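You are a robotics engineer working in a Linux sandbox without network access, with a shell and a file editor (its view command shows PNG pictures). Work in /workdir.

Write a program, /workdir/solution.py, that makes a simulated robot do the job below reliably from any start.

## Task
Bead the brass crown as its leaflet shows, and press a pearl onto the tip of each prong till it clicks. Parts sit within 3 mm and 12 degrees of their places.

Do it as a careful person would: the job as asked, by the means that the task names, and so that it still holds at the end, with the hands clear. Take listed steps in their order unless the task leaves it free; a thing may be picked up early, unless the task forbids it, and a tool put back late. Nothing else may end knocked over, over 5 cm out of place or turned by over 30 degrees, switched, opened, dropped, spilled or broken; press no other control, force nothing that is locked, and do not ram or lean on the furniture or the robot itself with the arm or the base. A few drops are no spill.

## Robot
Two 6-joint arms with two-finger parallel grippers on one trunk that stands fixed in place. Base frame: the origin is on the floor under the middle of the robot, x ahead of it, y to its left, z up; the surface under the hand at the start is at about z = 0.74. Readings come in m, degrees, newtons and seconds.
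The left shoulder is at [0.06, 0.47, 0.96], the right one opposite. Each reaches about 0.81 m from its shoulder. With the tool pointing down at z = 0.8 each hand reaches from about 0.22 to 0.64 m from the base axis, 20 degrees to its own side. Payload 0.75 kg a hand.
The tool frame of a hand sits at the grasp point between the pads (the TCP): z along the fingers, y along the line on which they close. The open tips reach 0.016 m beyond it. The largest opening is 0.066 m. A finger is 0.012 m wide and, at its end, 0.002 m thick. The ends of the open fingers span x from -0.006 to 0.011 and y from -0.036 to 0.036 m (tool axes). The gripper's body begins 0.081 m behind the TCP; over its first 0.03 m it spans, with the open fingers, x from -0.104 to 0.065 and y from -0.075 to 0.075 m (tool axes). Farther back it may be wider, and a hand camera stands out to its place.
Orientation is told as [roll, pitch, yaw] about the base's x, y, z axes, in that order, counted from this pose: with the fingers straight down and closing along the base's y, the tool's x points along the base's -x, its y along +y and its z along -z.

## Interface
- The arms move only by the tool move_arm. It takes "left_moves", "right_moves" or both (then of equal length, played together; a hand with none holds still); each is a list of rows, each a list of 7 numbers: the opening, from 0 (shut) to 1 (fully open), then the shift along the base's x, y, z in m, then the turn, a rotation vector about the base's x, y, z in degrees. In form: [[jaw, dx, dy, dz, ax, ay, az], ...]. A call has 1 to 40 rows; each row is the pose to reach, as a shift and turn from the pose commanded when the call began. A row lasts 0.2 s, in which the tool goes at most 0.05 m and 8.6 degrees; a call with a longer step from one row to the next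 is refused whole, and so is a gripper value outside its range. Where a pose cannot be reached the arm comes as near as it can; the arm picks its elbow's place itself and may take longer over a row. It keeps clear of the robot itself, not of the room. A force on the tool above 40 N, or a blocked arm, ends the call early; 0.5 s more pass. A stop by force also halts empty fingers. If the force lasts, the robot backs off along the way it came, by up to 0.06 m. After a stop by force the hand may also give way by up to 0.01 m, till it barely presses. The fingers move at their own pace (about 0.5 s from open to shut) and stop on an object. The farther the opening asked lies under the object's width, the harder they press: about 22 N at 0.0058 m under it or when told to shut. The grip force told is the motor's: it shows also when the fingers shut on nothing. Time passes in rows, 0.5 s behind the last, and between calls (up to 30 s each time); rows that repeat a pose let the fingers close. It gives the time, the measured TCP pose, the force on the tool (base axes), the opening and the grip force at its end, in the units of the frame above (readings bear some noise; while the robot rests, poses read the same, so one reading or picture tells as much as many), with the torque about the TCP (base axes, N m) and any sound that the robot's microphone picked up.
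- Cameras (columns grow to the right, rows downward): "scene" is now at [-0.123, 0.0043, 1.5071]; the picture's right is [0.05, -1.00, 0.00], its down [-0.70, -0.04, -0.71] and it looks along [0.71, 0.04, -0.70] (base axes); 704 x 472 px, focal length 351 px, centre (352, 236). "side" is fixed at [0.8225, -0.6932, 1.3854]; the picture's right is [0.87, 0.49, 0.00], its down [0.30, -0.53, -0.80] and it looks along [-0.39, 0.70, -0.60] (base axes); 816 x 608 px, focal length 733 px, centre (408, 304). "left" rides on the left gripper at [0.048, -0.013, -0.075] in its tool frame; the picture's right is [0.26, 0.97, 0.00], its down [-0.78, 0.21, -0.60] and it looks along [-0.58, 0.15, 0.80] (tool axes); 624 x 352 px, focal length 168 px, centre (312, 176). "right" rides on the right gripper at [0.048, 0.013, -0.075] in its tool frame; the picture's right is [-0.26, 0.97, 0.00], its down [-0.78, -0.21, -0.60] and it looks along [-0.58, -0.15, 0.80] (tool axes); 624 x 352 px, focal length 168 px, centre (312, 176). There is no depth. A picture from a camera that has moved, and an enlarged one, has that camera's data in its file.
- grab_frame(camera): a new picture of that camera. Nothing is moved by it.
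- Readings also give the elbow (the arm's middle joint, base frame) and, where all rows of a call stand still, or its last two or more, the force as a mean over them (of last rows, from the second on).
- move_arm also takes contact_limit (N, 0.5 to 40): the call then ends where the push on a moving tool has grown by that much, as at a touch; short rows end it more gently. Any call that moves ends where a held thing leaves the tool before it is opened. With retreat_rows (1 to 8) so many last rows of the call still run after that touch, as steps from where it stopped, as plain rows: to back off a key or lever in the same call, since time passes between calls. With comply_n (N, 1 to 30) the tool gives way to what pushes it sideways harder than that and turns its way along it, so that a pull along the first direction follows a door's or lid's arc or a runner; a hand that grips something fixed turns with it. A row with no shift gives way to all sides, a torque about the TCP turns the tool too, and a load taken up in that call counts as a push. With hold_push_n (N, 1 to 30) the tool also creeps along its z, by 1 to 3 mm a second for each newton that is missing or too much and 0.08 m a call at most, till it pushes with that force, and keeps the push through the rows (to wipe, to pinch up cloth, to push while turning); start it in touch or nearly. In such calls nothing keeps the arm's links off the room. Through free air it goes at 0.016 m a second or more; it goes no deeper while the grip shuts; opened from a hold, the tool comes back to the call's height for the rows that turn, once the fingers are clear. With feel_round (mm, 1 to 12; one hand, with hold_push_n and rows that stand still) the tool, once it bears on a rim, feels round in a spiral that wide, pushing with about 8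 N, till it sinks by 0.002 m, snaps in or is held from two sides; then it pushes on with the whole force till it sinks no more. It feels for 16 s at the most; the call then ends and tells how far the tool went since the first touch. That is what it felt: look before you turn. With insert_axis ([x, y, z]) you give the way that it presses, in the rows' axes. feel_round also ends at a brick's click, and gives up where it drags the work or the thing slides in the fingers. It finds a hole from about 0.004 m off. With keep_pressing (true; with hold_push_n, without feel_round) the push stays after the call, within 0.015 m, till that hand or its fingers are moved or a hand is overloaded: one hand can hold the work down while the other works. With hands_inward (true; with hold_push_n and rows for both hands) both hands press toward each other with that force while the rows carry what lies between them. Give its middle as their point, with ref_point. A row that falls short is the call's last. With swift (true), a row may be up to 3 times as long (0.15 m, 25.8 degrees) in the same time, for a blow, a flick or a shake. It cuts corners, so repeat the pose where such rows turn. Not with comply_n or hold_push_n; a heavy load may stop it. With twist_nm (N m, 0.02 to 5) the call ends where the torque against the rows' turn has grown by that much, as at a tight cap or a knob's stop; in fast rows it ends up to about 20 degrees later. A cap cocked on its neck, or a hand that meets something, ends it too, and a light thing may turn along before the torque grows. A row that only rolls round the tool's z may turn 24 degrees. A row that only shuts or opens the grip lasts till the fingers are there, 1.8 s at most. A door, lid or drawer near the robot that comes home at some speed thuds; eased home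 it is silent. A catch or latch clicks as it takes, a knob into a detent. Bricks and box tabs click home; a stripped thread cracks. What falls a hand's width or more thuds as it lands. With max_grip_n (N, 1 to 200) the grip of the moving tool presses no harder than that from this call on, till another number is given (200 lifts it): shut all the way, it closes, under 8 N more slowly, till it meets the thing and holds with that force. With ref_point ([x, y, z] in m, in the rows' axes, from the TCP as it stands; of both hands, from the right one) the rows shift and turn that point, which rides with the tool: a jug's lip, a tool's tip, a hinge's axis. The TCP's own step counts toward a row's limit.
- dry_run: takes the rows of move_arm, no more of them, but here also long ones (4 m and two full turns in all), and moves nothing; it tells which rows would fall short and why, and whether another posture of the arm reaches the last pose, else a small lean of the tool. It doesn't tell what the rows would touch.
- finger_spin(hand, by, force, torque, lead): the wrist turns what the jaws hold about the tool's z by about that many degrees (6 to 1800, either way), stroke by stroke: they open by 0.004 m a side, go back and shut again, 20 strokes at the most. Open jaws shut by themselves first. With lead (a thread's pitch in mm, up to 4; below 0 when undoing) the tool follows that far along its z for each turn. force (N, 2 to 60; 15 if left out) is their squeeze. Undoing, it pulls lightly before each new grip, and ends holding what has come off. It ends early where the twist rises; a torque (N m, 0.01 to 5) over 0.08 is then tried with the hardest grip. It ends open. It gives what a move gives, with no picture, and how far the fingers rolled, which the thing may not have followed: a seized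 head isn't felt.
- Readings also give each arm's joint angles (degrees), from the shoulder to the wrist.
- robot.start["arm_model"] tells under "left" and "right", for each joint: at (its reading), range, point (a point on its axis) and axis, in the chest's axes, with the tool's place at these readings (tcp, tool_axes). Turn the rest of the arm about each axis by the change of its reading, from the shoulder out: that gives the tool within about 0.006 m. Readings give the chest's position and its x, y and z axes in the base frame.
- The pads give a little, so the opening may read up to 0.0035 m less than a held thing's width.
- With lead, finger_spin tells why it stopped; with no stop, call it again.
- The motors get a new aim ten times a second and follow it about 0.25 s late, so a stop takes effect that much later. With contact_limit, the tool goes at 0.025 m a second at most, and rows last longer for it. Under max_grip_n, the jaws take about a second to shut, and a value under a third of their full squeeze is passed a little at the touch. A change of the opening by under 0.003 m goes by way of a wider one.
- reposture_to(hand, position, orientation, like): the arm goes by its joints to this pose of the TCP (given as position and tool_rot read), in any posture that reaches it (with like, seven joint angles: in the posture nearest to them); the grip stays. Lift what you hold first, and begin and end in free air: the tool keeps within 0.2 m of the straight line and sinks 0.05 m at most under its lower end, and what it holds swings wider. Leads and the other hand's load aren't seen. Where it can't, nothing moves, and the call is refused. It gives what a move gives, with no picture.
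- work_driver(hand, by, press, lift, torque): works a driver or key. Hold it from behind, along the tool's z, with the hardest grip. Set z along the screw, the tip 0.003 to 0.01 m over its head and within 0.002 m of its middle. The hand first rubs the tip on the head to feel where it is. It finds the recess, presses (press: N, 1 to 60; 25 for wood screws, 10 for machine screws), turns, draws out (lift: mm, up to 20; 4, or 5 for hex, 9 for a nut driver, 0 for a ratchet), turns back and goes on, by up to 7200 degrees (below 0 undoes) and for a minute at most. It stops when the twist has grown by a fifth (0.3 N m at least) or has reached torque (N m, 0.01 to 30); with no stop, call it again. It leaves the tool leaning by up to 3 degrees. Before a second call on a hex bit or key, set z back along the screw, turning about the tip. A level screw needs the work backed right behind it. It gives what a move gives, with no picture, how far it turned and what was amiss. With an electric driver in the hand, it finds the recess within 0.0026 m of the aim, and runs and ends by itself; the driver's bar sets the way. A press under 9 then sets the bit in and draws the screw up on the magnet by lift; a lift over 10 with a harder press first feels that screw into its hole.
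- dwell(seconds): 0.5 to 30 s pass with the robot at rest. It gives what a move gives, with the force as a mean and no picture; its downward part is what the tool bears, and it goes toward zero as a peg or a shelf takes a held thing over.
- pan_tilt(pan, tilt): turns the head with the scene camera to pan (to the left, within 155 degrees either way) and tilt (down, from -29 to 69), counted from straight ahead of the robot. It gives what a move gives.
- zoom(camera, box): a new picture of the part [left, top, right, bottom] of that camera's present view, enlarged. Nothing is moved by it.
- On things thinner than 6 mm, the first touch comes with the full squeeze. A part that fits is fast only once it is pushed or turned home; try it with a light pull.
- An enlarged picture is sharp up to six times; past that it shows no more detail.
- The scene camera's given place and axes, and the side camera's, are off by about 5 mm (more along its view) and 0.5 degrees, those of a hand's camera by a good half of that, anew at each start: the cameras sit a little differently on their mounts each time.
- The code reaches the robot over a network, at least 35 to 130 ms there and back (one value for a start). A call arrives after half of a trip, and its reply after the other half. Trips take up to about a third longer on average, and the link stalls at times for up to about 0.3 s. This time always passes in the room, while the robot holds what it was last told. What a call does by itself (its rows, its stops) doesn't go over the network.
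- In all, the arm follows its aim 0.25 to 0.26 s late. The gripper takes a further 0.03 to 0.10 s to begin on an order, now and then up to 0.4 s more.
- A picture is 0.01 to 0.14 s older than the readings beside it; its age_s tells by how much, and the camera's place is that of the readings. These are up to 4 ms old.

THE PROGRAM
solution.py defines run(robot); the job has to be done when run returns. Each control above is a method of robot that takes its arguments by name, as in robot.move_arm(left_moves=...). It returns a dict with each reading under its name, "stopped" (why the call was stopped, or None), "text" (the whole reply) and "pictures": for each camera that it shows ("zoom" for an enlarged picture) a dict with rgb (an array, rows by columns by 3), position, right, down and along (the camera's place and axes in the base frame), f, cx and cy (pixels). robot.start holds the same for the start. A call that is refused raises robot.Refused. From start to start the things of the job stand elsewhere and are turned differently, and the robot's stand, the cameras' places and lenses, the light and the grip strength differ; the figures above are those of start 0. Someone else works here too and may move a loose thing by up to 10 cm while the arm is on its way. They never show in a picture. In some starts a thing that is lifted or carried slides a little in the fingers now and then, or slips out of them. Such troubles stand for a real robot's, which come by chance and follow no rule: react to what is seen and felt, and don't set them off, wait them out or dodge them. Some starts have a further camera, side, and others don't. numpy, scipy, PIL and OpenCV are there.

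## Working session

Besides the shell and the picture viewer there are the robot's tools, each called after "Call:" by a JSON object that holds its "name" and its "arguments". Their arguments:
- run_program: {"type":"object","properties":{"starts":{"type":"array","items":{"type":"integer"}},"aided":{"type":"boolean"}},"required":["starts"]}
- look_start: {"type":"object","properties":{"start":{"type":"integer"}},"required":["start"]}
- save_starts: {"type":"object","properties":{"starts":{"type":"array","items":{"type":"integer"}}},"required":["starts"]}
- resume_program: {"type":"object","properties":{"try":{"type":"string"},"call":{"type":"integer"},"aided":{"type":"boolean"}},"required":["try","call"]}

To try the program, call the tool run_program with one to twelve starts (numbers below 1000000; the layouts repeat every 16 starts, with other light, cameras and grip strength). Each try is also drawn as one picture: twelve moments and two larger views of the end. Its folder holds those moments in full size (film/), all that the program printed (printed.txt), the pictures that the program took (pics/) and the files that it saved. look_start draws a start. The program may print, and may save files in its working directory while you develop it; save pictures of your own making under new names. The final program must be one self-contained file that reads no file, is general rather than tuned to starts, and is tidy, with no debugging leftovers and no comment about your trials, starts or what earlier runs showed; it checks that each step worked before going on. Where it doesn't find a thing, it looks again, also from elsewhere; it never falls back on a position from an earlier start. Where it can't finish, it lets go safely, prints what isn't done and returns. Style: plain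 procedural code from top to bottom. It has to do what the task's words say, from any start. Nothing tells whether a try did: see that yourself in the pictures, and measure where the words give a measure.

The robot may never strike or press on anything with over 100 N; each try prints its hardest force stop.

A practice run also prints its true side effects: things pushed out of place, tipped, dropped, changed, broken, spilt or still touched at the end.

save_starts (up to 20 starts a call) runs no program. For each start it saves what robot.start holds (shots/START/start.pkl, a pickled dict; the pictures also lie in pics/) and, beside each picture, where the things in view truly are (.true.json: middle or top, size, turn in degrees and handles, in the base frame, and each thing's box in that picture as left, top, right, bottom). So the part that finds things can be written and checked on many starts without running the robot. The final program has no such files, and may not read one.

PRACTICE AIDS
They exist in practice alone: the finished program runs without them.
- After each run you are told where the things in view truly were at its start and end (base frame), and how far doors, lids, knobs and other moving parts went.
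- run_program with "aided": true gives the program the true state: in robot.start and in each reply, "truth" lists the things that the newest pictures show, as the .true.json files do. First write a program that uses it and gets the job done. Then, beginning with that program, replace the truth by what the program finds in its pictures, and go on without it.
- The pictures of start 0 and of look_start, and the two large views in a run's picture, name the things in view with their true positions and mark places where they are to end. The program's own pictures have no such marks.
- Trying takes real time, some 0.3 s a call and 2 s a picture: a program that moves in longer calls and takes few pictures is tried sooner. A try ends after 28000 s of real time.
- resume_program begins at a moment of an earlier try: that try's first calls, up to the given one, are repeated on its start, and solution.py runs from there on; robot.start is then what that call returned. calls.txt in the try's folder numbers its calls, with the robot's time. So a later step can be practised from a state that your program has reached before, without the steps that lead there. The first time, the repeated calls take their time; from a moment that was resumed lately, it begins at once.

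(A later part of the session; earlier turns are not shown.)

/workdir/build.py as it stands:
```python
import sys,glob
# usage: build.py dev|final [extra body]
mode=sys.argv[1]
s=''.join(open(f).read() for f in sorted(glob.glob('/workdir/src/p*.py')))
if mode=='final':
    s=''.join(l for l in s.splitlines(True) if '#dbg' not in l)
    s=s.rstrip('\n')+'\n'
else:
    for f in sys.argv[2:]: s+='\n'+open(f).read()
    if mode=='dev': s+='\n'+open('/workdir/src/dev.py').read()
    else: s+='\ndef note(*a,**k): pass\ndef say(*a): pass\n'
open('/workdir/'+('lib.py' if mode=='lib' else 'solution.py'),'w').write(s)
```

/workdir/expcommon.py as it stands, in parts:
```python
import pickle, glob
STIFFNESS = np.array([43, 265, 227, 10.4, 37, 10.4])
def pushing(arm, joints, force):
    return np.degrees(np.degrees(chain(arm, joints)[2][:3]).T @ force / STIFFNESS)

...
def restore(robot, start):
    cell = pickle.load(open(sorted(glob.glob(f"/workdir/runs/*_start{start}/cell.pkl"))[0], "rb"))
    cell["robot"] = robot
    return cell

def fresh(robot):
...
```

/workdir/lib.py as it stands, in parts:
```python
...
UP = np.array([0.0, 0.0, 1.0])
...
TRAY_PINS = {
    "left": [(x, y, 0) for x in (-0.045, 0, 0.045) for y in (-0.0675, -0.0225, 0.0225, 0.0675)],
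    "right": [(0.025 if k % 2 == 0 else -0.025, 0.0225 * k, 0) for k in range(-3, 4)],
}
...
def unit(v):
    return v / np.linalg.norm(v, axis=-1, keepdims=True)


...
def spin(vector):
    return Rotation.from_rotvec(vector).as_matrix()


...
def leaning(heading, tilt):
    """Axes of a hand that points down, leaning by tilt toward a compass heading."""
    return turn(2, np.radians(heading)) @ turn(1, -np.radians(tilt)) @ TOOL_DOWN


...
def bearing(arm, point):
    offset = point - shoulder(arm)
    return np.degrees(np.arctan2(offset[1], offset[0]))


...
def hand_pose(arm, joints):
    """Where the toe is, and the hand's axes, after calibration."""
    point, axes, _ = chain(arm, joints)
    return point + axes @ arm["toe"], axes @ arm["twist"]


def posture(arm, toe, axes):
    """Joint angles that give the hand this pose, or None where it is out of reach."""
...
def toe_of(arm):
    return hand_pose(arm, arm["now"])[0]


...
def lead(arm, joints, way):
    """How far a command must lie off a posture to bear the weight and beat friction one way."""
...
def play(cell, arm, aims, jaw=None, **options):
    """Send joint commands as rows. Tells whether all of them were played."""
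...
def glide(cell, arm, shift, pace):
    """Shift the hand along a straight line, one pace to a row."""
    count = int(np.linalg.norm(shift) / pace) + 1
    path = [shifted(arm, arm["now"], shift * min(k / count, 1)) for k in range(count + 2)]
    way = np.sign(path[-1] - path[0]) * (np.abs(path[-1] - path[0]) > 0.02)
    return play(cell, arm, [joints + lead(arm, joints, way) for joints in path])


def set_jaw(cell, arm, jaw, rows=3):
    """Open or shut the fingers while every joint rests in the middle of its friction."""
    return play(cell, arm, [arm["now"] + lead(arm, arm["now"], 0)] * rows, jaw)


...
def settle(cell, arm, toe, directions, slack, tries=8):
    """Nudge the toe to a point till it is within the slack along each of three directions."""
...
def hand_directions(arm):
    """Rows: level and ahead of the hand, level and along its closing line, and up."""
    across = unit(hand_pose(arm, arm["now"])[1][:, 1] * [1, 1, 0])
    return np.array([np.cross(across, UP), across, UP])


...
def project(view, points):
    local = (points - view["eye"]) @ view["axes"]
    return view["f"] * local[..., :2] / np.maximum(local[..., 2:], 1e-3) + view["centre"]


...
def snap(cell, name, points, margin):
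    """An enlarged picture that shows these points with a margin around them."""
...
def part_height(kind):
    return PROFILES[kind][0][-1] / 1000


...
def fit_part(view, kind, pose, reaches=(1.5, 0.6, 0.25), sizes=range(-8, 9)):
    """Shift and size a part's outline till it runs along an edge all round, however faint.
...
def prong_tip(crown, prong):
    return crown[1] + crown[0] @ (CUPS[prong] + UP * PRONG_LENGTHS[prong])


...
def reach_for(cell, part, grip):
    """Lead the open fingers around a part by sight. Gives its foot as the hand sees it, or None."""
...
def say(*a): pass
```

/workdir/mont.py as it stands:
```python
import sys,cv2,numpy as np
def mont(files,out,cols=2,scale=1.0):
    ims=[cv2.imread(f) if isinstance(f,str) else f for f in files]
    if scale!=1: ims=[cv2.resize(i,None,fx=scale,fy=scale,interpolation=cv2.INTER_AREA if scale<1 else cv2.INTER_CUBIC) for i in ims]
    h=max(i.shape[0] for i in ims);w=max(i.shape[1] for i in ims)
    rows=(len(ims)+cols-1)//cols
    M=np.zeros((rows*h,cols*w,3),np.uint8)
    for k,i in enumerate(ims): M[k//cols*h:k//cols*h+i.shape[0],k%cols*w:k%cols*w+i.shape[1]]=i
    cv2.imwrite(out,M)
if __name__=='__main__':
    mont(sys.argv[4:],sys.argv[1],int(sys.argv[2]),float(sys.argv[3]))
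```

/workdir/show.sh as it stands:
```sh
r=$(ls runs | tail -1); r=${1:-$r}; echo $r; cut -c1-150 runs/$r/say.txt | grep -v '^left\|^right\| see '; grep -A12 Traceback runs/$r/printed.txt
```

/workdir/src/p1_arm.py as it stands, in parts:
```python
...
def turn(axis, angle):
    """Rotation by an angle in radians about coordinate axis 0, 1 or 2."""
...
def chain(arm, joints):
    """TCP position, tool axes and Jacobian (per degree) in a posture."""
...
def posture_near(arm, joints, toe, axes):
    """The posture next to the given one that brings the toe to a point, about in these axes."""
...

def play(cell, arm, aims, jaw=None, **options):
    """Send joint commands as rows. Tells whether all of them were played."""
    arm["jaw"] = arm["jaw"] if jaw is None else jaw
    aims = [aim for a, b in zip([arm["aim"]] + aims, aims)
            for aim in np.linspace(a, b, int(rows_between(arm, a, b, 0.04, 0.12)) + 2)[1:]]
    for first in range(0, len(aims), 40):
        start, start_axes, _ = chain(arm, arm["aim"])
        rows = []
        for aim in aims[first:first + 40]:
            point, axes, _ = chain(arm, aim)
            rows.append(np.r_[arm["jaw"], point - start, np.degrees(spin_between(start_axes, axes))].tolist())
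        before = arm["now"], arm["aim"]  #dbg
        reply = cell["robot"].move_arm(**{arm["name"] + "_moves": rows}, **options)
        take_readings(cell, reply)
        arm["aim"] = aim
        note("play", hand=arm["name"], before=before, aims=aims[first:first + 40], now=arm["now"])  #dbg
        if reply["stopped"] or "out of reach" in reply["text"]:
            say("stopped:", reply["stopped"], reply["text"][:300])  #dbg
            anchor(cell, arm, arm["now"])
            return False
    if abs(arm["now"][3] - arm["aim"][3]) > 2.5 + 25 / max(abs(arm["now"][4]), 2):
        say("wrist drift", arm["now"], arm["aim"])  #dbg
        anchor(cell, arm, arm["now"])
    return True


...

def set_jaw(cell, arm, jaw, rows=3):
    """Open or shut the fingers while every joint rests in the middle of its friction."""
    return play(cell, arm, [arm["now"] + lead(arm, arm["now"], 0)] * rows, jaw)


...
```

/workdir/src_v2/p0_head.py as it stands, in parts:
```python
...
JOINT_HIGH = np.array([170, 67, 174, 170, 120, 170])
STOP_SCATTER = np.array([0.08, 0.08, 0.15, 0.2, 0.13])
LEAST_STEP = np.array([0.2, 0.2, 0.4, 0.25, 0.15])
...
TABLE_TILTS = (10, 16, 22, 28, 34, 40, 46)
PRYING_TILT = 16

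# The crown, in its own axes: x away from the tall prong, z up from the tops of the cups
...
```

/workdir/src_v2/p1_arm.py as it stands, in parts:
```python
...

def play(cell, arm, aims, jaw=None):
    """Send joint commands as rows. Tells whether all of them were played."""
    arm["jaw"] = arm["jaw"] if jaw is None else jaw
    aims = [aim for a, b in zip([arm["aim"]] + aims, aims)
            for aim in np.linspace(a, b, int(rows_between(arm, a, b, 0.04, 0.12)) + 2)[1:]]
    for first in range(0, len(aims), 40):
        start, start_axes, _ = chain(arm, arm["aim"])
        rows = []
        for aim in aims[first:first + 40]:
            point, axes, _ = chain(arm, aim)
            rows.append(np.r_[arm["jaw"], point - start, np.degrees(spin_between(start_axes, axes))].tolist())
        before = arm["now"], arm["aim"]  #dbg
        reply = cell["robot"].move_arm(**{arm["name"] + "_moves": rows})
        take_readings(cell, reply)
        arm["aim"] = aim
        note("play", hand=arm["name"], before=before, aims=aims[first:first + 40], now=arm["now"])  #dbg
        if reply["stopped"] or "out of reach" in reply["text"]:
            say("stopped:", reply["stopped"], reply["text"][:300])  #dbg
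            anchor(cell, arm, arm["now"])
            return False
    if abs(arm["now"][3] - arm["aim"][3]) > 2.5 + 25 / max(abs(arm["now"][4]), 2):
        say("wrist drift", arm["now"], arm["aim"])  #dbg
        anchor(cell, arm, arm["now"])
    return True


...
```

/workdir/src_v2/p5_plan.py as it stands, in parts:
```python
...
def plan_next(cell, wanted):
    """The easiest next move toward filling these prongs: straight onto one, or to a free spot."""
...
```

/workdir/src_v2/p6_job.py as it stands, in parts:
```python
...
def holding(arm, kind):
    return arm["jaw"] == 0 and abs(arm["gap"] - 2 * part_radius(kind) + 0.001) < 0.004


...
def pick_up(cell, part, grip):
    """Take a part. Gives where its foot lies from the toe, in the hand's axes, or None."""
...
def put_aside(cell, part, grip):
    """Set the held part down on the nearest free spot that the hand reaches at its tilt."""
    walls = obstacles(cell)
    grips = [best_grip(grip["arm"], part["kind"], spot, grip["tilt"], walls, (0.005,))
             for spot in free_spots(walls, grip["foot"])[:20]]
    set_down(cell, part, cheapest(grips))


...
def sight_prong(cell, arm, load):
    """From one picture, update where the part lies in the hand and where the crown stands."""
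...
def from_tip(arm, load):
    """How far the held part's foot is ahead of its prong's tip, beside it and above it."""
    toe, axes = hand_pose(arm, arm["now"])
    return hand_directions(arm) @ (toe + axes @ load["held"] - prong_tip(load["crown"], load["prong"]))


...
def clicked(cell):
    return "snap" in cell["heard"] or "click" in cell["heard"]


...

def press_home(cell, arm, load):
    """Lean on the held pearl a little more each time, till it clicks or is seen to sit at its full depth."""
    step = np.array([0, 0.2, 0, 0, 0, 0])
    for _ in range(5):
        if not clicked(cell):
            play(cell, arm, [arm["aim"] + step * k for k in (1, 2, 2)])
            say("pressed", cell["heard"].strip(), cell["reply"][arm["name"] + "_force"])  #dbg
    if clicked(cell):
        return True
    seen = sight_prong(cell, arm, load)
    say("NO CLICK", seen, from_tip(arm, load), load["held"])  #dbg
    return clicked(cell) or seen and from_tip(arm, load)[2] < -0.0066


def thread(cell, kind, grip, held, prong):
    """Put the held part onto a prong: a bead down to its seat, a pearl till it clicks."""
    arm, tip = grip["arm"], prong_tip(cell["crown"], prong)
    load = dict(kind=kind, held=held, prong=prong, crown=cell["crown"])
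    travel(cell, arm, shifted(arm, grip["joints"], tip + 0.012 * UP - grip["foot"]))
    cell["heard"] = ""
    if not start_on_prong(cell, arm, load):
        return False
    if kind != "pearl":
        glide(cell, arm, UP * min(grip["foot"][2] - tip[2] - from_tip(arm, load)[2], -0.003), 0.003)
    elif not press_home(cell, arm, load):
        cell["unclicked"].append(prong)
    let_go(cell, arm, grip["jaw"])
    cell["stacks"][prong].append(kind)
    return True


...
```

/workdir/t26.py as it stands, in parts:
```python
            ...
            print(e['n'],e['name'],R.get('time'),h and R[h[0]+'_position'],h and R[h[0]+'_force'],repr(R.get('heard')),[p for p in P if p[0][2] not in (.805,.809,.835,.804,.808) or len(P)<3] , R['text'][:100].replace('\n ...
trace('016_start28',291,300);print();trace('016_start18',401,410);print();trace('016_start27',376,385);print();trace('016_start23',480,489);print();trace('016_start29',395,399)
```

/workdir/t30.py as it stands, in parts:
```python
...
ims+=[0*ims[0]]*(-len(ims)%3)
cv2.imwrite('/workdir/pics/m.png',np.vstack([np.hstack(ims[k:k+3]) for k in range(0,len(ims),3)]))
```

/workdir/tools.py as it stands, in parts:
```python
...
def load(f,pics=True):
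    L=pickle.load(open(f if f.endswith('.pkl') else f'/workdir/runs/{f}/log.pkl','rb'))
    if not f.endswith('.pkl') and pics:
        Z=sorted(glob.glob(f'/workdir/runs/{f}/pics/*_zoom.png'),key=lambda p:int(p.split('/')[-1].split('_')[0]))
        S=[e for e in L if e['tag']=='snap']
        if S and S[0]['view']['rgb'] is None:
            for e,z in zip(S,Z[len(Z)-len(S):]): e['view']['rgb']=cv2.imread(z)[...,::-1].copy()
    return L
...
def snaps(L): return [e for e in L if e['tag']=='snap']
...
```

Call:
{"name": "run_program", "arguments": {"starts": [16,32,21,26], "aided": true}}

```text
start 16: the program ran to its end; ended at 64 s after 36 calls; force stops 0; side effects: crown beads is still touched; picture: runs/034_start16/film.png
truly, at the start (base frame, m): blue crown bead middle [0.414, 0.231, 0.747], turned -51.0 degrees; green crown bead middle [0.465, 0.237, 0.747], turned 153.0 degrees; red crown bead middle [0.388, 0.153, 0.749], turned 123.0 degrees; green crown bead middle [0.602, 0.353, 0.747], turned 108.0 degrees; red crown bead middle [0.435, -0.115, 0.749], turned -16.0 degrees; yellow crown bead middle [0.458, 0.307, 0.745], turned -120.0 degrees; red crown bead middle [0.577, 0.165, 0.755], turned 46.0 degrees; green crown bead middle [0.661, 0.337, 0.747], turned 171.0 degrees; blue crown bead middle [0.457, 0.076, 0.747], turned 129.0 degrees; pearl middle [0.61, -0.303, 0.753], turned -147.0 degrees; pearl middle [0.528, -0.3, 0.753], turned 169.0 degrees; pearl middle [0.426, -0.294, 0.747], turned 79.0 degrees; pearl middle [0.654, -0.236, 0.753], turned -150.0 degrees; pearl middle [0.438, -0.249, 0.747], turned -5.0 degrees; pearl middle [0.427, -0.159, 0.747], turned 171.0 degrees; pearl middle [0.416, -0.381,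 0.747], turned 136.0 degrees
truly, at the end (base frame, m): blue crown bead middle [0.414, 0.231, 0.747], turned -51.0 degrees; green crown bead middle [0.465, 0.237, 0.747], turned 153.0 degrees; red crown bead middle [0.388, 0.153, 0.749], turned 123.0 degrees; green crown bead middle [0.602, 0.353, 0.747], turned 108.0 degrees; red crown bead middle [0.435, -0.115, 0.749], turned -16.0 degrees; yellow crown bead middle [0.458, 0.307, 0.745], turned -120.0 degrees; red crown bead middle [0.563, 0.179, 0.756], turned 57.0 degrees; green crown bead middle [0.661, 0.337, 0.747], turned 171.0 degrees; blue crown bead middle [0.457, 0.076, 0.747], turned 129.0 degrees; pearl middle [0.61, -0.303, 0.753], turned -147.0 degrees; pearl middle [0.528, -0.3, 0.753], turned 169.0 degrees; pearl middle [0.426, -0.294, 0.747], turned 79.0 degrees; pearl middle [0.654, -0.236, 0.753], turned -150.0 degrees; pearl middle [0.438, -0.249, 0.747], turned -5.0 degrees; pearl middle [0.427, -0.159, 0.747], turned 171.0 degrees; pearl middle [0.416, -0.381, 0.747], turned 136.0 degrees
wall 176 cpu 17

start 32: the program ran to its end; ended at 65 s after 38 calls; force stops 0; side effects: none; picture: runs/034_start32/film.png
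truly, at the start (base frame, m): blue crown bead middle [0.414, 0.231, 0.747], turned -51.0 degrees; green crown bead middle [0.465, 0.238, 0.747], turned 153.0 degrees; red crown bead middle [0.388, 0.153, 0.749], turned 123.0 degrees; green crown bead middle [0.602, 0.353, 0.747], turned 108.0 degrees; red crown bead middle [0.435, -0.115, 0.749], turned -16.0 degrees; yellow crown bead middle [0.457, 0.307, 0.745], turned -120.0 degrees; red crown bead middle [0.578, 0.165, 0.756], turned 47.0 degrees; green crown bead middle [0.661, 0.337, 0.747], turned 171.0 degrees; blue crown bead middle [0.457, 0.076, 0.747], turned 129.0 degrees; pearl middle [0.61, -0.302, 0.753], turned -147.0 degrees; pearl middle [0.528, -0.299, 0.753], turned 169.0 degrees; pearl middle [0.426, -0.294, 0.747], turned 79.0 degrees; pearl middle [0.654, -0.236, 0.753], turned -150.0 degrees; pearl middle [0.438, -0.249, 0.747], turned -5.0 degrees; pearl middle [0.427, -0.159, 0.747], turned 171.0 degrees; pearl middle [0.416, -0.381, 0.747], turned 136.0 degrees
truly, at the end (base frame, m): blue crown bead middle [0.414, 0.231, 0.747], turned -51.0 degrees; green crown bead middle [0.465, 0.238, 0.747], turned 153.0 degrees; red crown bead middle [0.388, 0.153, 0.749], turned 123.0 degrees; green crown bead middle [0.602, 0.353, 0.747], turned 108.0 degrees; red crown bead middle [0.435, -0.115, 0.749], turned -16.0 degrees; yellow crown bead middle [0.457, 0.307, 0.745], turned -120.0 degrees; red crown bead middle [0.559, 0.173, 0.756], turned 49.0 degrees; green crown bead middle [0.661, 0.337, 0.747], turned 171.0 degrees; blue crown bead middle [0.457, 0.076, 0.747], turned 129.0 degrees; pearl middle [0.61, -0.302, 0.753], turned -147.0 degrees; pearl middle [0.528, -0.299,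 0.753], turned 169.0 degrees; pearl middle [0.426, -0.294, 0.747], turned 79.0 degrees; pearl middle [0.654, -0.236, 0.753], turned -150.0 degrees; pearl middle [0.438, -0.249, 0.747], turned -5.0 degrees; pearl middle [0.427, -0.159, 0.747], turned 171.0 degrees; pearl middle [0.416, -0.381, 0.747], turned 136.0 degrees
wall 179 cpu 17

start 21: the program ran to its end; ended at 71 s after 43 calls; force stops 0; side effects: crown red is still touched; picture: runs/034_start21/film.png
truly, at the start (base frame, m): blue crown bead middle [0.432, 0.099, 0.747], turned 105.0 degrees; green crown bead middle [0.449, -0.008, 0.747], turned 128.0 degrees; red crown bead middle [0.339, 0.136, 0.749], turned -117.0 degrees; green crown bead middle [0.547, 0.389, 0.747], turned 155.0 degrees; red crown bead middle [0.526, 0.256, 0.756], turned 54.0 degrees; yellow crown bead middle [0.446, -0.067, 0.745], turned -53.0 degrees; red crown bead middle [0.599, 0.338, 0.749], turned 74.0 degrees; green crown bead middle [0.439, 0.146, 0.747], turned -96.0 degrees; blue crown bead middle [0.477, 0.357, 0.747], turned -35.0 degrees; pearl middle [0.451, -0.427, 0.747], turned -97.0 degrees; pearl middle [0.525, -0.439, 0.747], turned 62.0 degrees; pearl middle [0.565, -0.431, 0.747], turned 44.0 degrees; pearl middle [0.408, -0.133, 0.747], turned 129.0 degrees; pearl middle [0.349, -0.256, 0.747], turned 147.0 degrees; pearl middle [0.44, -0.186, 0.747], turned -72.0 degrees; pearl middle [0.659, -0.171, 0.747], turned -122.0 degrees
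truly, at the end (base frame, m): blue crown bead middle [0.432, 0.099, 0.747], turned 105.0 degrees; green crown bead middle [0.449, -0.008, 0.747], turned 128.0 degrees; red crown bead middle [0.339, 0.136, 0.749], turned -117.0 degrees; green crown bead middle [0.547, 0.389, 0.747], turned 155.0 degrees; red crown bead middle [0.523, 0.256, 0.767], turned 57.0 degrees; yellow crown bead middle [0.446, -0.067, 0.745], turned -53.0 degrees; red crown bead middle [0.599, 0.338, 0.749], turned 74.0 degrees; green crown bead middle [0.439, 0.146, 0.747], turned -96.0 degrees; blue crown bead middle [0.477, 0.357, 0.747], turned -35.0 degrees; pearl middle [0.451, -0.427, 0.747], turned -97.0 degrees; pearl middle [0.525, -0.439, 0.747], turned 62.0 degrees; pearl middle [0.565, -0.431, 0.747], turned 44.0 degrees; pearl middle [0.408, -0.133, 0.747], turned 129.0 degrees; pearl middle [0.349, -0.256, 0.747], turned 147.0 degrees; pearl middle [0.44, -0.186, 0.747], turned -72.0 degrees; pearl middle [0.659, -0.171, 0.747], turned -122.0 degrees
wall 206 cpu 18

start 26: the program ran to its end; ended at 45 s after 18 calls; force stops 0; side effects: none; picture: runs/034_start26/film.png
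truly, at the start (base frame, m): blue crown bead middle [0.701, 0.291, 0.747], turned 83.0 degrees; green crown bead middle [0.53, 0.299, 0.753], turned 48.0 degrees; red crown bead middle [0.415, 0.012, 0.749], turned -14.0 degrees; green crown bead middle [0.429, 0.387, 0.747], turned 77.0 degrees; red crown bead middle [0.619, 0.272, 0.756], turned -94.0 degrees; yellow crown bead middle [0.567, 0.447, 0.745], turned 105.0 degrees; red crown bead middle [0.635, 0.449, 0.749], turned -78.0 degrees; green crown bead middle [0.41, 0.051, 0.747], turned 117.0 degrees; blue crown bead middle [0.433, 0.263, 0.747], turned -119.0 degrees; pearl middle [0.572, -0.076, 0.747], turned -66.0 degrees; pearl middle [0.352, -0.129, 0.747], turned 24.0 degrees; pearl middle [0.503, -0.376, 0.747], turned -73.0 degrees; pearl middle [0.583, -0.346, 0.747], turned -137.0 degrees; pearl middle [0.614, -0.211, 0.753], turned -114.0 degrees; pearl middle [0.452, -0.285, 0.747], turned -67.0 degrees; pearl middle [0.525, -0.259, 0.753], turned 11.0 degrees
truly, at the end (base frame, m): blue crown bead middle [0.701, 0.291, 0.747], turned 83.0 degrees; green crown bead middle [0.53, 0.299, 0.753], turned 48.0 degrees; red crown bead middle [0.415, 0.012, 0.749], turned -14.0 degrees; green crown bead middle [0.429, 0.387, 0.747], turned 77.0 degrees; red crown bead middle [0.619, 0.272, 0.756], turned -94.0 degrees; yellow crown bead middle [0.567, 0.447, 0.745], turned 105.0 degrees; red crown bead middle [0.635, 0.449, 0.749], turned -78.0 degrees; green crown bead middle [0.41, 0.051, 0.747], turned 117.0 degrees; blue crown bead middle [0.433, 0.263, 0.747], turned -119.0 degrees; pearl middle [0.572, -0.076, 0.747], turned -66.0 degrees; pearl middle [0.352, -0.129, 0.747], turned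 24.0 degrees; pearl middle [0.503, -0.376, 0.747], turned -73.0 degrees; pearl middle [0.583, -0.346, 0.747], turned -137.0 degrees; pearl middle [0.614, -0.211, 0.753], turned -114.0 degrees; pearl middle [0.452, -0.285, 0.747], turned -67.0 degrees; pearl middle [0.525, -0.259, 0.753], turned 11.0 degrees
Traceback (most recent call last):
  File "solution.py", line 1511, in run
    try: _run(_W(robot))
         ~~~~^^^^^^^^^^^
  File "solution.py", line 1440, in run
    part = next(p for p in cell["parts"] if p["kind"] in ("red", "green", "blue") and pin_under(cell, p) is not None)
StopIteration

wall 108 cpu 17
```

```bash
cd /workdir; for d in runs/034_*; do echo $d; cut -c1-150 $d/say.txt | grep "ready\|pin\|roll\|lift\|stopped"; done
```

```text
runs/034_start16
  18 ready
  18 pin [-3.3 -3.8 -0.0] red [571.2 170.1 746.0] 16 -41.5135
  31 roll 32.5000 -7 -7 tilt 0 [0.574, 0.166, 0.755] drift [2.8 -0.0 2.0] 0.34 gap 18.5 low 0.7 Fz 7.0000 T 0.13
  33 roll 33.0000 -14 -14 tilt 0 [0.571, 0.17, 0.755] drift [-0.8 -2.3 -0.1] 0.11 gap 17.3 low 0.8 Fz 6.7000 T 0.14
  34 stopped: stopped in row 2 (left hand): the held thing left the tool; the commanded pose is now the measured one time: 63.3
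  36 roll 25.5000 -21 -14 tilt 2 [0.563, 0.179, 0.756] drift [-4.3 -3.7 -2.4] 0.16 gap 0.0 low 0.3 Fz 1.2000 T -0.01
runs/034_start21
  18 ready
  18 pin [1.3 3.8 -0.0] red [522.8 256.2 746.0] 4 -18.2349
  29 roll 33.5000 -7 -7 tilt 6 [0.525, 0.256, 0.756] drift [-0.1 -0.1 -0.1] 0.42 gap 17.3 low -0.5 Fz 4.9000 T 0.42
  31 roll 33.7000 -14 -13 tilt 9 [0.525, 0.255, 0.756] drift [-0.1 0.2 -0.1] 0.38 gap 17.3 low -2.5 Fz 4.8000 T 0.61
  33 roll 32.4000 -21 -20 tilt 12 [0.525, 0.254, 0.757] drift [0.2 -0.0 0.2] 0.36 gap 17.9 low -3.4 Fz 5.4000 T 0.55
  35 roll 33.5000 -10 -10 tilt 2 [0.525, 0.256, 0.757] drift [0.2 0.0 0.2] 0.53 gap 17.9 low 0.2 Fz -1.0000 T -0.23
  37 roll 32.9000 0 -0 tilt 6 [0.526, 0.256, 0.758] drift [0.0 0.2 -0.0] 0.34 gap 17.7 low 4.0 Fz 0.9000 T -0.12
  39 roll 33.5000 -21 -20 tilt 13 [0.524, 0.253, 0.757] drift [0.1 -0.1 0.1] 0.36 gap 17.8 low -3.5 Fz 3.2000 T 0.54
  41 roll 33.1000 0 0 tilt 5 [0.525, 0.255, 0.758] drift [0.2 -0.0 0.1] 0.38 gap 17.6 low 3.7 Fz 0.9000 T -0.12
  43 lift [-3.3 0.4 10.9] gap 0.0176 [0.523, 0.256, 0.767] tilt 6 yaw 57.0000 [0.756, 0.778] None
runs/034_start26
  18 ready
runs/034_start32
  18 ready
  18 pin [-1.0 -4.0 -0.0] red [581.7 163.3 746.0] 12 -14.7525
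  31 roll 23.7000 -7 -7 tilt 1 [0.573, 0.167, 0.755] drift [1.1 -0.0 0.8] 0.33 gap 18.0 low 1.6 Fz -2.5000 T 0.14
  33 roll 23.9000 -14 -14 tilt 1 [0.572, 0.167, 0.755] drift [2.6 -0.1 1.9] 0.30 gap 18.5 low 1.6 Fz -2.0000 T 0.10
  35 roll 23.6000 -21 -21 tilt 0 [0.571, 0.169, 0.755] drift [4.8 0.9 3.3] 0.24 gap 18.3 low 1.0 Fz 4.1000 T 0.12
  36 stopped: stopped in row 6 (left hand): the held thing left the tool; the commanded pose is now the measured one time: 63.9
  38 roll 18.6000 -10 -10 tilt 3 [0.559, 0.173, 0.756] drift [7.3 0.0 5.3] 0.07 gap 0.1 low 1.2 Fz -0.1000 T 0.09
```

```bash
cd /workdir; cat > expK.py <<'E'
def run(robot):
    global grip_offset
    cell = fresh(robot) if START is None else restore(robot, START)
    part = min((p for p in cell["parts"] if p["kind"] == "red"), key=lambda p: -p["foot"][2])
    pins = [middle + axes @ pin - part["foot"] for name, (axes, middle) in cell["trays"].items() for pin in TRAY_PINS[name]]
    pin = min(pins, key=np.linalg.norm) * [1, 1, 0]
    arm = cell["arms"]["left"]
    def grip_offset(kind, heading, tilt): return 0.0097 * UP + leaning(heading, tilt) @ np.array([GX, 0, GZ])
    b = bearing(arm, part["foot"])
    heading = b + (np.degrees(np.arctan2(pin[1], pin[0])) - b) % 180 - 90
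    easy = np.cross(UP, unit(pin))
    angles = [s[1] for s in SCRIPT if s[0] == "roll"] + [0]
    for tilt in range(4, 40, 2):
        grip = dict(arm=arm, heading=heading, tilt=tilt, foot=part["foot"], jaw=0.5, joints=posture(arm, part["foot"] + grip_offset(0, heading, tilt), leaning(heading, tilt)))
        if all(posture(arm, part["foot"] + [0.01, -0.005, 0], spin(np.radians(a) * easy) @ leaning(heading, tilt)) is not None for a in (min(angles), max(angles))): break
    say("pin", pin, part["kind"], part["foot"], grip["tilt"], grip["heading"])
    foot = reach_for(cell, part, grip)
    set_jaw(cell, arm, 0, rows=4)
    toe, axes = hand_pose(arm, arm["now"])
    st = dict(held=axes.T @ (foot + 0.0097 * UP - toe) * [1, 0, 1], angle=0, bead=0)
    def report(tag):
        r = cell["reply"]
        T, A = hand_pose(arm, arm["now"])
        view = snap(cell, arm["name"], T + A @ st["held"], 0.022)
        R = spin(np.radians(st["bead"]) * easy)
        (_, f), share = fit_part(view, "red", (R, T + A @ st["held"] - 0.0097 * R[:, 2]), (4, 1.5, 0.6, 0.25))
        st["held"] = A.T @ (f + 0.0097 * R[:, 2] - T)
        t = min([t for t in robot.truth if t["name"].startswith("red")], key=lambda t: np.linalg.norm(np.array(t["centre"]) - toe))
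        low = min((T + A @ [0, s * (arm["gap"] / 2 + 0.0015), 0])[2] for s in (1, -1)) - foot[2]
        say(tag, "tilt", t["tilt"], t["centre"], "yaw %d" % t["yaw"], "held", st["held"], "%.2f" % share, "gap %.1f low %.1f" % (1000 * arm["gap"], 1000 * low), "Fz %.1f" % r["left_force"][2], "T %.2f" % (np.array(r["left_torque"]) @ easy))
    report("grip")
    for s in SCRIPT:
        T, A = hand_pose(arm, arm["now"])
        centre = T + A @ st["held"]
        R = spin(np.radians(st["bead"]) * easy)
        if s[0] == "roll":
            pivot = centre + R @ (s[3] * unit(pin) - 0.0077 * UP) if arm["jaw"] == 0 else centre
            path = [posture(arm, pivot + r @ (T - pivot), r @ A) for r in [spin(np.radians(x) * easy) for x in np.linspace(0, s[1] - st["angle"], int(abs(s[1] - st["angle"]) / 3) + 2)]]
            play(cell, arm, [q + lead(arm, q, np.sign(q - p) * (np.abs(q - p) > 0.02)) + pushing(arm, q, -s[2] * UP) for p, q in zip(path, path[1:])])
            if arm["jaw"] == 0: st["bead"] += s[1] - st["angle"]
            st["angle"] = s[1]
        elif s[0] == "open":
            set_jaw(cell, arm, 0.40, rows=3)
        elif s[0] == "regrip":
            settle(cell, arm, centre + A @ np.array([s[1], 0, s[2]]), hand_directions(arm), (0.001, 0.001, 0.001), tries=4)
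            T, A = hand_pose(arm, arm["now"]); st["held"] = A.T @ (centre - T)
            set_jaw(cell, arm, 0, rows=4)
        elif s[0] == "lift":
            glide(cell, arm, s[1] * UP, 0.003)
        report(" ".join(map(str, s[:2])))
        if arm["gap"] < 0.01: return
    snap(cell, "left", toe_of(arm), 0.09)
E
cat > st.py <<'E'
START=0;GX=0.009;GZ=0.006
SCRIPT=[("roll",22,1,0.005),("open",),("regrip",0.007,0.006),("lift",0.008),("lift",0.008),("lift",-0.012)]
E
python3 build.py dev expcommon.py st.py expK.py
```

```text
(no output)
```

Call:
{"name": "resume_program", "arguments": {"try": "017_start0", "call": 18, "aided": true}}

```text
start 0: the program ran to its end; ended at 72 s after 27 calls; force stops 0; side effects: crown beads is still touched; crown red is still touched; picture: runs/035_start0/film.png
truly, at the start (base frame, m): blue crown bead middle [0.414, 0.231, 0.747], turned -51.0 degrees; green crown bead middle [0.465, 0.237, 0.747], turned 153.0 degrees; red crown bead middle [0.388, 0.153, 0.749], turned 123.0 degrees; green crown bead middle [0.602, 0.353, 0.747], turned 108.0 degrees; red crown bead middle [0.435, -0.115, 0.749], turned -16.0 degrees; yellow crown bead middle [0.458, 0.307, 0.745], turned -120.0 degrees; red crown bead middle [0.579, 0.165, 0.756], turned 46.0 degrees; green crown bead middle [0.661, 0.337, 0.747], turned 171.0 degrees; blue crown bead middle [0.457, 0.076, 0.747], turned 129.0 degrees; pearl middle [0.61, -0.303, 0.753], turned -147.0 degrees; pearl middle [0.528, -0.3, 0.753], turned 169.0 degrees; pearl middle [0.426, -0.294, 0.747], turned 79.0 degrees; pearl middle [0.654, -0.236, 0.753], turned -150.0 degrees; pearl middle [0.438, -0.249, 0.747], turned -5.0 degrees; pearl middle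 [0.427, -0.159, 0.747], turned 171.0 degrees; pearl middle [0.416, -0.381, 0.747], turned 136.0 degrees
truly, at the end (base frame, m): blue crown bead middle [0.414, 0.231, 0.747], turned -51.0 degrees; green crown bead middle [0.465, 0.237, 0.747], turned 153.0 degrees; red crown bead middle [0.388, 0.153, 0.749], turned 123.0 degrees; green crown bead middle [0.602, 0.353, 0.747], turned 108.0 degrees; red crown bead middle [0.435, -0.115, 0.749], turned -16.0 degrees; yellow crown bead middle [0.458, 0.307, 0.745], turned -120.0 degrees; red crown bead middle [0.574, 0.166, 0.757], turned 50.0 degrees; green crown bead middle [0.661, 0.337, 0.747], turned 171.0 degrees; blue crown bead middle [0.457, 0.076, 0.747], turned 129.0 degrees; pearl middle [0.61, -0.303, 0.753], turned -147.0 degrees; pearl middle [0.528, -0.3, 0.753], turned 169.0 degrees; pearl middle [0.426, -0.294, 0.747], turned 79.0 degrees; pearl middle [0.654, -0.236, 0.753], turned -150.0 degrees; pearl middle [0.438, -0.249, 0.747], turned -5.0 degrees; pearl middle [0.427, -0.159, 0.747], turned 171.0 degrees; pearl middle [0.416, -0.381, 0.747], turned 136.0 degrees
wall 99 cpu 4
```

```bash
cd /workdir; sh show.sh | cut -c1-170 | grep -v "^left_\|^right_" | head -30
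```

```text
035_start0
   0 pin [-1.6 -4.5 -0.0] red [577.5 159.8 746.0] 16 -19.3027
   8 before grip [-0.6 0.1 0.5]
  10 grip tilt 0 [0.579, 0.164, 0.755] yaw 52 held [-8.9 0.1 -6.3] 0.51 gap 18.2 low 0.8 Fz 0.3 T 0.15
  12 roll 22 tilt 20 [0.578, 0.162, 0.756] yaw 52 held [-7.1 -0.1 -5.2] 0.53 gap 17.7 low 0.5 Fz 5.5 T -0.33
  14 open tilt 6 [0.578, 0.162, 0.756] yaw 54 held [-6.0 -1.4 -4.1] 0.33 gap 25.9 low 0.1 Fz -0.7 T 0.04
  20 regrip 0.007 tilt 4 [0.578, 0.163, 0.756] yaw 54 held [-3.1 -0.6 -7.4] 0.32 gap 18.5 low 1.1 Fz -1.7 T -0.08
  22 lift 0.008 tilt 8 [0.574, 0.165, 0.756] yaw 53 held [-5.7 -0.5 -4.7] 0.32 gap 18.6 low 1.5 Fz -1.8 T -0.14
  24 lift 0.008 tilt 15 [0.571, 0.168, 0.757] yaw 56 held [-4.6 -0.1 -4.7] 0.38 gap 18.2 low 1.6 Fz -3.1 T -0.13
  26 lift -0.012 tilt 22 [0.574, 0.166, 0.757] yaw 52 held [-2.9 -0.2 -6.8] 0.55 gap 17.4 low 0.4 Fz 12.1 T 0.08
```

```bash
cd /workdir; python3 - <<'E'
import re,glob,numpy as np
rows=[]
for d in sorted(glob.glob('runs/016_*')):
    cur=None
    for l in open(d+'/say.txt'):
        v=[np.array(x.split(),float) for x in re.findall(r'\[([-\d. ]+)\]',l)]
        if ' PLAN ' in l:
            cur=dict(run=d[-2:],n=int(l.split()[0]),kind=l.split()[3],arm=l.split()[2],tilt=int(l.split('tilt')[1].split()[0]),press=0); rows.append(cur)
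        elif cur is None: continue
        elif 'before grip' in l: cur['res']=v[0]
        elif ' gap ' in l and 'gap' not in cur: cur['gap']=float(l.split()[-1])*1000
        elif ' over ' in l and 'held' not in cur: cur['held']=v[1]
        elif ' pressed ' in l: cur['press']+=1
        elif 'NO CLICK' in l: cur['bad']=True
P=[r for r in rows if r['kind']=='pearl' and 'held' in r]
print(len(P),np.bincount([r['press'] for r in P]))
for r in sorted(P,key=lambda r:-r['held'][0])[:10]+[r for r in P if r.get('bad')]: print(r['run'],r['n'],r['arm'],r['tilt'],r['res'],'%.1f'%r['gap'],r['held'],r['press'],r.get('bad',''))
R=np.array([r['res'] for r in P]);print(R.mean(0),R.std(0),np.mean([r['held'] for r in P],0),np.std([r['held'] for r in P],0),np.mean([r['gap'] for r in P]))
E
python3 - <<'E'
from tools import *
import glob
seen=set()
for d in sorted(glob.glob('/workdir/runs/016_*')+glob.glob('/workdir/runs/034_*')+glob.glob('/workdir/runs/01[05]_*')):
    s=int(d.split('start')[1])
    try: e=[x for x in load(d.split('/')[-1]) if x['tag']=='survey'][0]
    except Exception as ex: continue
    if 'trays' not in e: continue
    o=[]
    for p in e['parts']:
        ds=min(np.linalg.norm((m+a@pin-p['foot'])[:2]) for n,(a,m) in e['trays'].items() for pin in TRAY_PINS[n])
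        if ds<0.016 and p['kind'] not in('orange','purple'): o.append('%s %.1f'%(p['kind'],1000*ds))
    if o: print(s,s%16,o,end=' | ')
E
```

```text
84 [ 2 72  6  0  0  4]
18 381 right 38 [-0.9  0.4 -1.1] 14.2 [ 2.3 -0.   2.1] 5 True
23 461 left 42 [ 0.3 -0.1 -1.2] 13.6 [ 1.6 -0.3  1.7] 5 True
27 360 right 38 [-1.9 -1.  -1.5] 13.6 [1.5 0.1 0.7] 5 True
31 404 left 38 [-0.8  0.1 -0.7] 14.2 [1.4 0.  1.5] 1 
25 353 right 38 [-0.6  0.1 -0.8] 14.2 [1.2 0.1 1.4] 1 
25 332 right 38 [-0.7  0.2 -0.9] 14.5 [1.1 0.  1. ] 1 
22 280 right 38 [-0.8  0.2 -0.4] 14.7 [0.9 0.  1. ] 1 
24 408 left 38 [ 0.4 -0.4  0.6] 14.2 [0.9 0.3 2.2] 1 
29 340 right 38 [-0.4  0.1 -0.8] 13.8 [0.9 0.2 1.4] 1 
20 409 left 38 [-0.5  0.1  0.2] 14.4 [ 0.8 -0.2  0.2] 1 
18 381 right 38 [-0.9  0.4 -1.1] 14.2 [ 2.3 -0.   2.1] 5 True
23 461 left 42 [ 0.3 -0.1 -1.2] 13.6 [ 1.6 -0.3  1.7] 5 True
27 360 right 38 [-1.9 -1.  -1.5] 13.6 [1.5 0.1 0.7] 5 True
28 268 right 38 [-0.3 -0.9 -0.9] 13.9 [0.8 0.1 1.9] 5 True
[ 0.00714286  0.00952381 -0.01547619] [0.55801214 0.35744432 0.55151179] [-0.03095238  0.03452381  1.10714286] [0.74129491 0.1219817  0.62598222] 14.065476190476193
0 0 ['pearl 13.3', 'red 4.2'] | 10 10 ['red 7.4', 'green 13.9'] | 15 15 ['green 9.0', 'blue 15.6', 'green 1.6'] | 5 5 ['red 4.4'] | 18 2 ['pearl 10.3', 'pearl 11.2', 'green 8.7', 'blue 15.0'] | 22 6 ['red 10.3'] | 23 7 ['red 9.4'] | 24 8 ['red 14.1', 'red 11.1'] | 25 9 ['blue 11.6'] | 27 11 ['green 10.8'] | 29 13 ['red 15.5', 'green 10.2'] | 31 15 ['green 0.6', 'green 8.7', 'blue 16.0'] | 16 0 ['pearl 14.6', 'red 5.0'] | 21 5 ['red 4.0'] | 26 10 ['green 15.3', 'red 10.4'] | 32 0 ['pearl 13.2', 'red 4.1'] | 
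```

```bash
cd /workdir; python3 - <<'E'
import re
def sub(f,a,b,n=1):
    s=open('src/'+f).read(); assert s.count(a)>=1,(f,a); open('src/'+f,'w').write(s.replace(a,b) if n==0 else s.replace(a,b,n))
sub('p0_head.py','STOP_SCATTER =','STIFFNESS = np.array([43, 265, 227, 10.4, 37, 10.4])\nSTOP_SCATTER =')
sub('p0_head.py','PRYING_TILT = 16\n','ROCKING = 19\n')
sub('p1_arm.py','def play(cell, arm, aims, jaw=None, **options):','def play(cell, arm, aims, jaw=None):')
sub('p1_arm.py',', **options)',')')
sub('p1_arm.py','''def set_jaw(''','''def sway(cell, arm, pivot, axis, angle, force):
    """Turn the hand about an axis to one side, to the other and back, while it presses down."""
    toe, axes = hand_pose(arm, arm["now"])
    joints, aims = arm["now"], []
    for share in np.sin(np.linspace(0, 2 * np.pi, 25))[1:]:
        turned = spin(np.radians(share * angle) * axis)
        step = posture_near(arm, joints, pivot + turned @ (toe - pivot), turned @ axes) - joints
        joints = joints + step
        torques = np.degrees(chain(arm, joints)[2][2]) * force
        aims.append(joints + lead(arm, joints, np.sign(step) * (np.abs(step) > 0.02)) - np.degrees(torques / STIFFNESS))
    return play(cell, arm, aims)


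def set_jaw(''')
s=open('src/p6_job.py').read()
a=s.index('def press_home'); b=s.index('def thread(')
s=s[:a]+'''def held_middle(arm, kind, held):
    toe, axes = hand_pose(arm, arm["now"])
    return toe + axes @ held + UP * part_height(kind) / 2


def press_home(cell, arm, load):
    """Lean on the held pearl till it clicks. Swaying the hand straightens one that sits askew."""
    step = np.array([0, 0.2, 0, 0, 0, 0])
    for direction, angle in ((None, 0), (None, 0), (1, 8), (0, 6), (1, 14)):
        if clicked(cell):
            break
        if direction is None:
            play(cell, arm, [arm["aim"] + step * k for k in (1, 2, 2)])
        else:
            sway(cell, arm, held_middle(arm, "pearl", load["held"]), hand_directions(arm)[direction], angle, 5)
        say("pressed", direction, angle, cell["heard"].strip(), cell["reply"][arm["name"] + "_force"])  #dbg
    set_jaw(cell, arm, 0, rows=2)
    return clicked(cell)


def comes_off(cell, arm, load):
    """Pull lightly at a pearl that gave no click. One that holds to its prong is lowered again."""
    glide(cell, arm, 0.007 * UP, 0.002)
    loose = sight_prong(cell, arm, load) and from_tip(arm, load)[2] > -0.0055
    say("NO CLICK", loose, from_tip(arm, load), load["held"])  #dbg
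    glide(cell, arm, (0.014 if loose else -0.005) * UP, 0.002)
    return loose


'''+s[b:]
s=s.replace('''    elif not press_home(cell, arm, load):
        cell["unclicked"].append(prong)
''','''    elif not press_home(cell, arm, load):
        if comes_off(cell, arm, load):
            return False
        cell["unclicked"].append(prong)
''')
open('src/p6_job.py','w').write(s)
sub('p5_plan.py','PRYING_TILT','16')
E
cat > expP.py <<'E'
def run(robot):
    cell = restore(robot, START)
    for prong, (pitch, roll) in zip((6, 5, 4, 3, 0, 1, 2), ERRORS):
        plan = plan_next(cell, {prong: "pearl"})
        if "prong" not in plan: say("no direct plan", prong); continue
        arm, leave = plan["take"]["arm"], plan["leave"]
        held = pick_up(cell, plan["part"], plan["take"])
        if held is None: continue
        axes = leaning(leave["heading"], leave["tilt"])
        new = spin(np.radians(roll) * turn(2, np.radians(leave["heading"]))[:, 0]) @ leaning(leave["heading"], leave["tilt"] + pitch)
        held = held + 0.0063 * (axes.T - new.T) @ UP
        leave["joints"] = posture(arm, hand_pose(arm, leave["joints"])[0], new)
        ok = thread(cell, "pearl", leave, held, prong)
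        tip = prong_tip(cell["crown"], prong)
        t = min([t for t in robot.truth if t["name"] == "pearl"], key=lambda t: np.linalg.norm(t["centre"] - tip))
        say("RESULT", prong, pitch, roll, ok, t["centre"], t["tilt"])
        if not ok and holding(arm, "pearl"):
            leave["tilt"] = leave["tilt"]; put_aside(cell, plan["part"], leave)
E
echo "START=0;ERRORS=[(8,0),(-9,0),(0,7),(-13,0)]" > st.py; python3 build.py dev expcommon.py st.py expP.py
```

```text
(no output)
```

Call:
{"name": "resume_program", "arguments": {"try": "017_start0", "call": 18, "aided": true}}

```text
start 0: the program ran to its end; ended at 260 s after 120 calls; force stops 0; side effects: none; picture: runs/036_start0/film.png
truly, at the start (base frame, m): blue crown bead middle [0.414, 0.231, 0.747], turned -51.0 degrees; green crown bead middle [0.465, 0.237, 0.747], turned 153.0 degrees; red crown bead middle [0.388, 0.153, 0.749], turned 123.0 degrees; green crown bead middle [0.602, 0.353, 0.747], turned 108.0 degrees; red crown bead middle [0.435, -0.115, 0.749], turned -16.0 degrees; yellow crown bead middle [0.458, 0.307, 0.745], turned -120.0 degrees; red crown bead middle [0.579, 0.165, 0.756], turned 46.0 degrees; green crown bead middle [0.661, 0.337, 0.747], turned 171.0 degrees; blue crown bead middle [0.457, 0.076, 0.747], turned 129.0 degrees; pearl middle [0.61, -0.303, 0.753], turned -147.0 degrees; pearl middle [0.528, -0.3, 0.753], turned 169.0 degrees; pearl middle [0.426, -0.294, 0.747], turned 79.0 degrees; pearl middle [0.654, -0.236, 0.753], turned -150.0 degrees; pearl middle [0.438, -0.249, 0.747], turned -5.0 degrees; pearl middle [0.427, -0.159, 0.747], turned 171.0 degrees; pearl middle [0.416, -0.381, 0.747], turned 136.0 degrees
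truly, at the end (base frame, m): blue crown bead middle [0.414, 0.231, 0.747], turned -51.0 degrees; green crown bead middle [0.465, 0.237, 0.747], turned 153.0 degrees; red crown bead middle [0.388, 0.153, 0.749], turned 123.0 degrees; green crown bead middle [0.602, 0.353, 0.747], turned 108.0 degrees; red crown bead middle [0.435, -0.115, 0.749], turned -16.0 degrees; yellow crown bead middle [0.458, 0.307, 0.745], turned -120.0 degrees; red crown bead middle [0.579, 0.165, 0.756], turned 47.0 degrees; green crown bead middle [0.661, 0.337, 0.747], turned 171.0 degrees; blue crown bead middle [0.457, 0.076, 0.747], turned 129.0 degrees; pearl middle [0.61, -0.303, 0.753], turned -147.0 degrees; pearl middle [0.528, -0.3, 0.753], turned 169.0 degrees; pearl middle [0.522, -0.111, 0.805], turned 88.0 degrees; pearl middle [0.654, -0.236, 0.753], turned -150.0 degrees; pearl middle [0.5, -0.084, 0.809], turned 19.0 degrees; pearl middle [0.491, -0.049, 0.835], turned 165.0 degrees; pearl middle [0.555, -0.125, 0.805], turned 148.0 degrees
wall 491 cpu 25
```

```bash
cd /workdir; sh show.sh | cut -c1-150 | grep "RESULT\|pressed\|NO \|lowered\|stopped\|no direct\|clicked" | head -60
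```

```text
  24 lowered [0.3 -0.1 -4.6] held [-0.0 -0.7 0.2]
  25 pressed None 0  [-7.4, -4.1, 9.1]
  26 pressed None 0  [-7.1, -3.9, 9.7]
  27 stopped: None time: 93.2
  28 pressed 1 8  [0.9, 0.3, 0.3]
  29 pressed 0 6  [7.1, 5.6, -6.4]
  30 pressed 1 14 snap [0.5, -0.5, -3.4]
  33 RESULT 6 8 0 True [0.553, -0.127, 0.805] 0
  50 lowered [0.5 0.2 -4.9] held [-1.7 -0.2 0.9]
  51 pressed None 0  [-5.1, -3.1, 4.7]
  52 pressed None 0  [1.0, 1.2, 7.8]
  53 pressed 1 8 snap [-9.7, -7.4, 10.4]
  56 RESULT 5 -9 0 True [0.52, -0.111, 0.805] 0
  89 lowered [-0.5 -0.5 -5.1] held [0.0 -1.1 0.5]
  90 pressed None 0  [-6.3, -4.2, 5.3]
  91 pressed None 0  [-2.8, -3.9, 7.3]
  92 pressed 1 8  [-8.8, -6.8, 9.6]
  93 pressed 0 6 snap [-5.0, -2.9, 9.9]
  96 RESULT 4 0 7 True [0.5, -0.081, 0.809] 0
 112 lowered [0.6 -0.3 -4.9] held [-1.1 -0.1 1.1]
 113 pressed None 0  [-8.2, -8.2, 4.4]
 114 pressed None 0  [0.3, 1.0, 8.6]
 115 pressed 1 8  [-7.4, -8.9, 7.6]
 116 pressed 0 6  [12.4, 13.0, 2.1]
 117 pressed 1 14 snap [-10.3, -9.4, 9.4]
 120 RESULT 3 -13 0 True [0.491, -0.049, 0.835] 0
```

```bash
cd /workdir; python3 build.py lib; grep -n "survey\|SETBACK" runs/016_start27/say.txt | cut -c1-140; grep -B6 -A3 "stopped" runs/016_start18/say.txt | cut -c1-200 | grep -v "^left_\|^right_"; python3 - <<'E'
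from tools import *
L=load('016_start27'); ims=[]
S=[e for e in snaps(L) if e['name']=='scene']
for e in S:
    v=e['view']; p=project(v,np.array([.66,-.27,.752]))
    h,w=v['rgb'].shape[:2]
    if 30<p[0]<w-30 and 30<p[1]<h-30 and v['f']<1200:
        M=np.array([[3,0,150-3*p[0]],[0,3,150-3*p[1]]],float)
        im=cv2.warpAffine(np.ascontiguousarray(v['rgb'][...,::-1]),M,(300,300),flags=cv2.INTER_CUBIC); cv2.putText(im,str(e['n']),(5,20),0,.6,(0,0,255),2); ims.append(im)
ims=ims[-4:]
cv2.imwrite('pics/m.png',np.hstack(ims))
E
```

```text
3:  13 survey pe86 pe85 pe80 pe80 pe78 pe77 gr73 bl73 pu71 gr70 re67 or66 bl64 re63 gr59 ye59 re59
89: 221 survey pe86 pe85 pe80 pe80 pe77 pe76 pu70 or67 re66 ye60
100: 249 survey pe85 pe85 pe80 pe80 pe77 pe77 pu72 or66 ye58 pe50 ye37
120: 293 survey pe85 pe85 pe80 pe80 pe77 pe76 pu73 or68
198: 456 SETBACK 1 inf
199: 461 survey pu72 or69 ye38 ye38
200: 461 SETBACK 2 inf
201: 465 survey pu72 or68 pe63 ye37
221: 508 survey pu73 or68 ye41
 130 see blue [-0.1 0.9 -0.9]
 133 before grip [0.0 0.1 0.4]
 134 gap 0.0146
 138 lowered -0.0072
 139 lowered -0.0031
 140 lowered -0.0001
 141 stopped: stopped in row 2 (left hand): the force on the tool passed its limit at 40 N (the readings are from after the stop); the commanded pose is now the measured one time: 253.7Traceback (most recent call last):
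  File "<stdin>", line 11, in <module>
    return _nx.concatenate(arrs, 1, dtype=dtype, casting=casting)
           ~~~~~~~~~~~~~~~^^^^^^^^^^^^^^^^^^^^^^^^^^^^^^^^^^^^^^^
ValueError: need at least one array to concatenate
```

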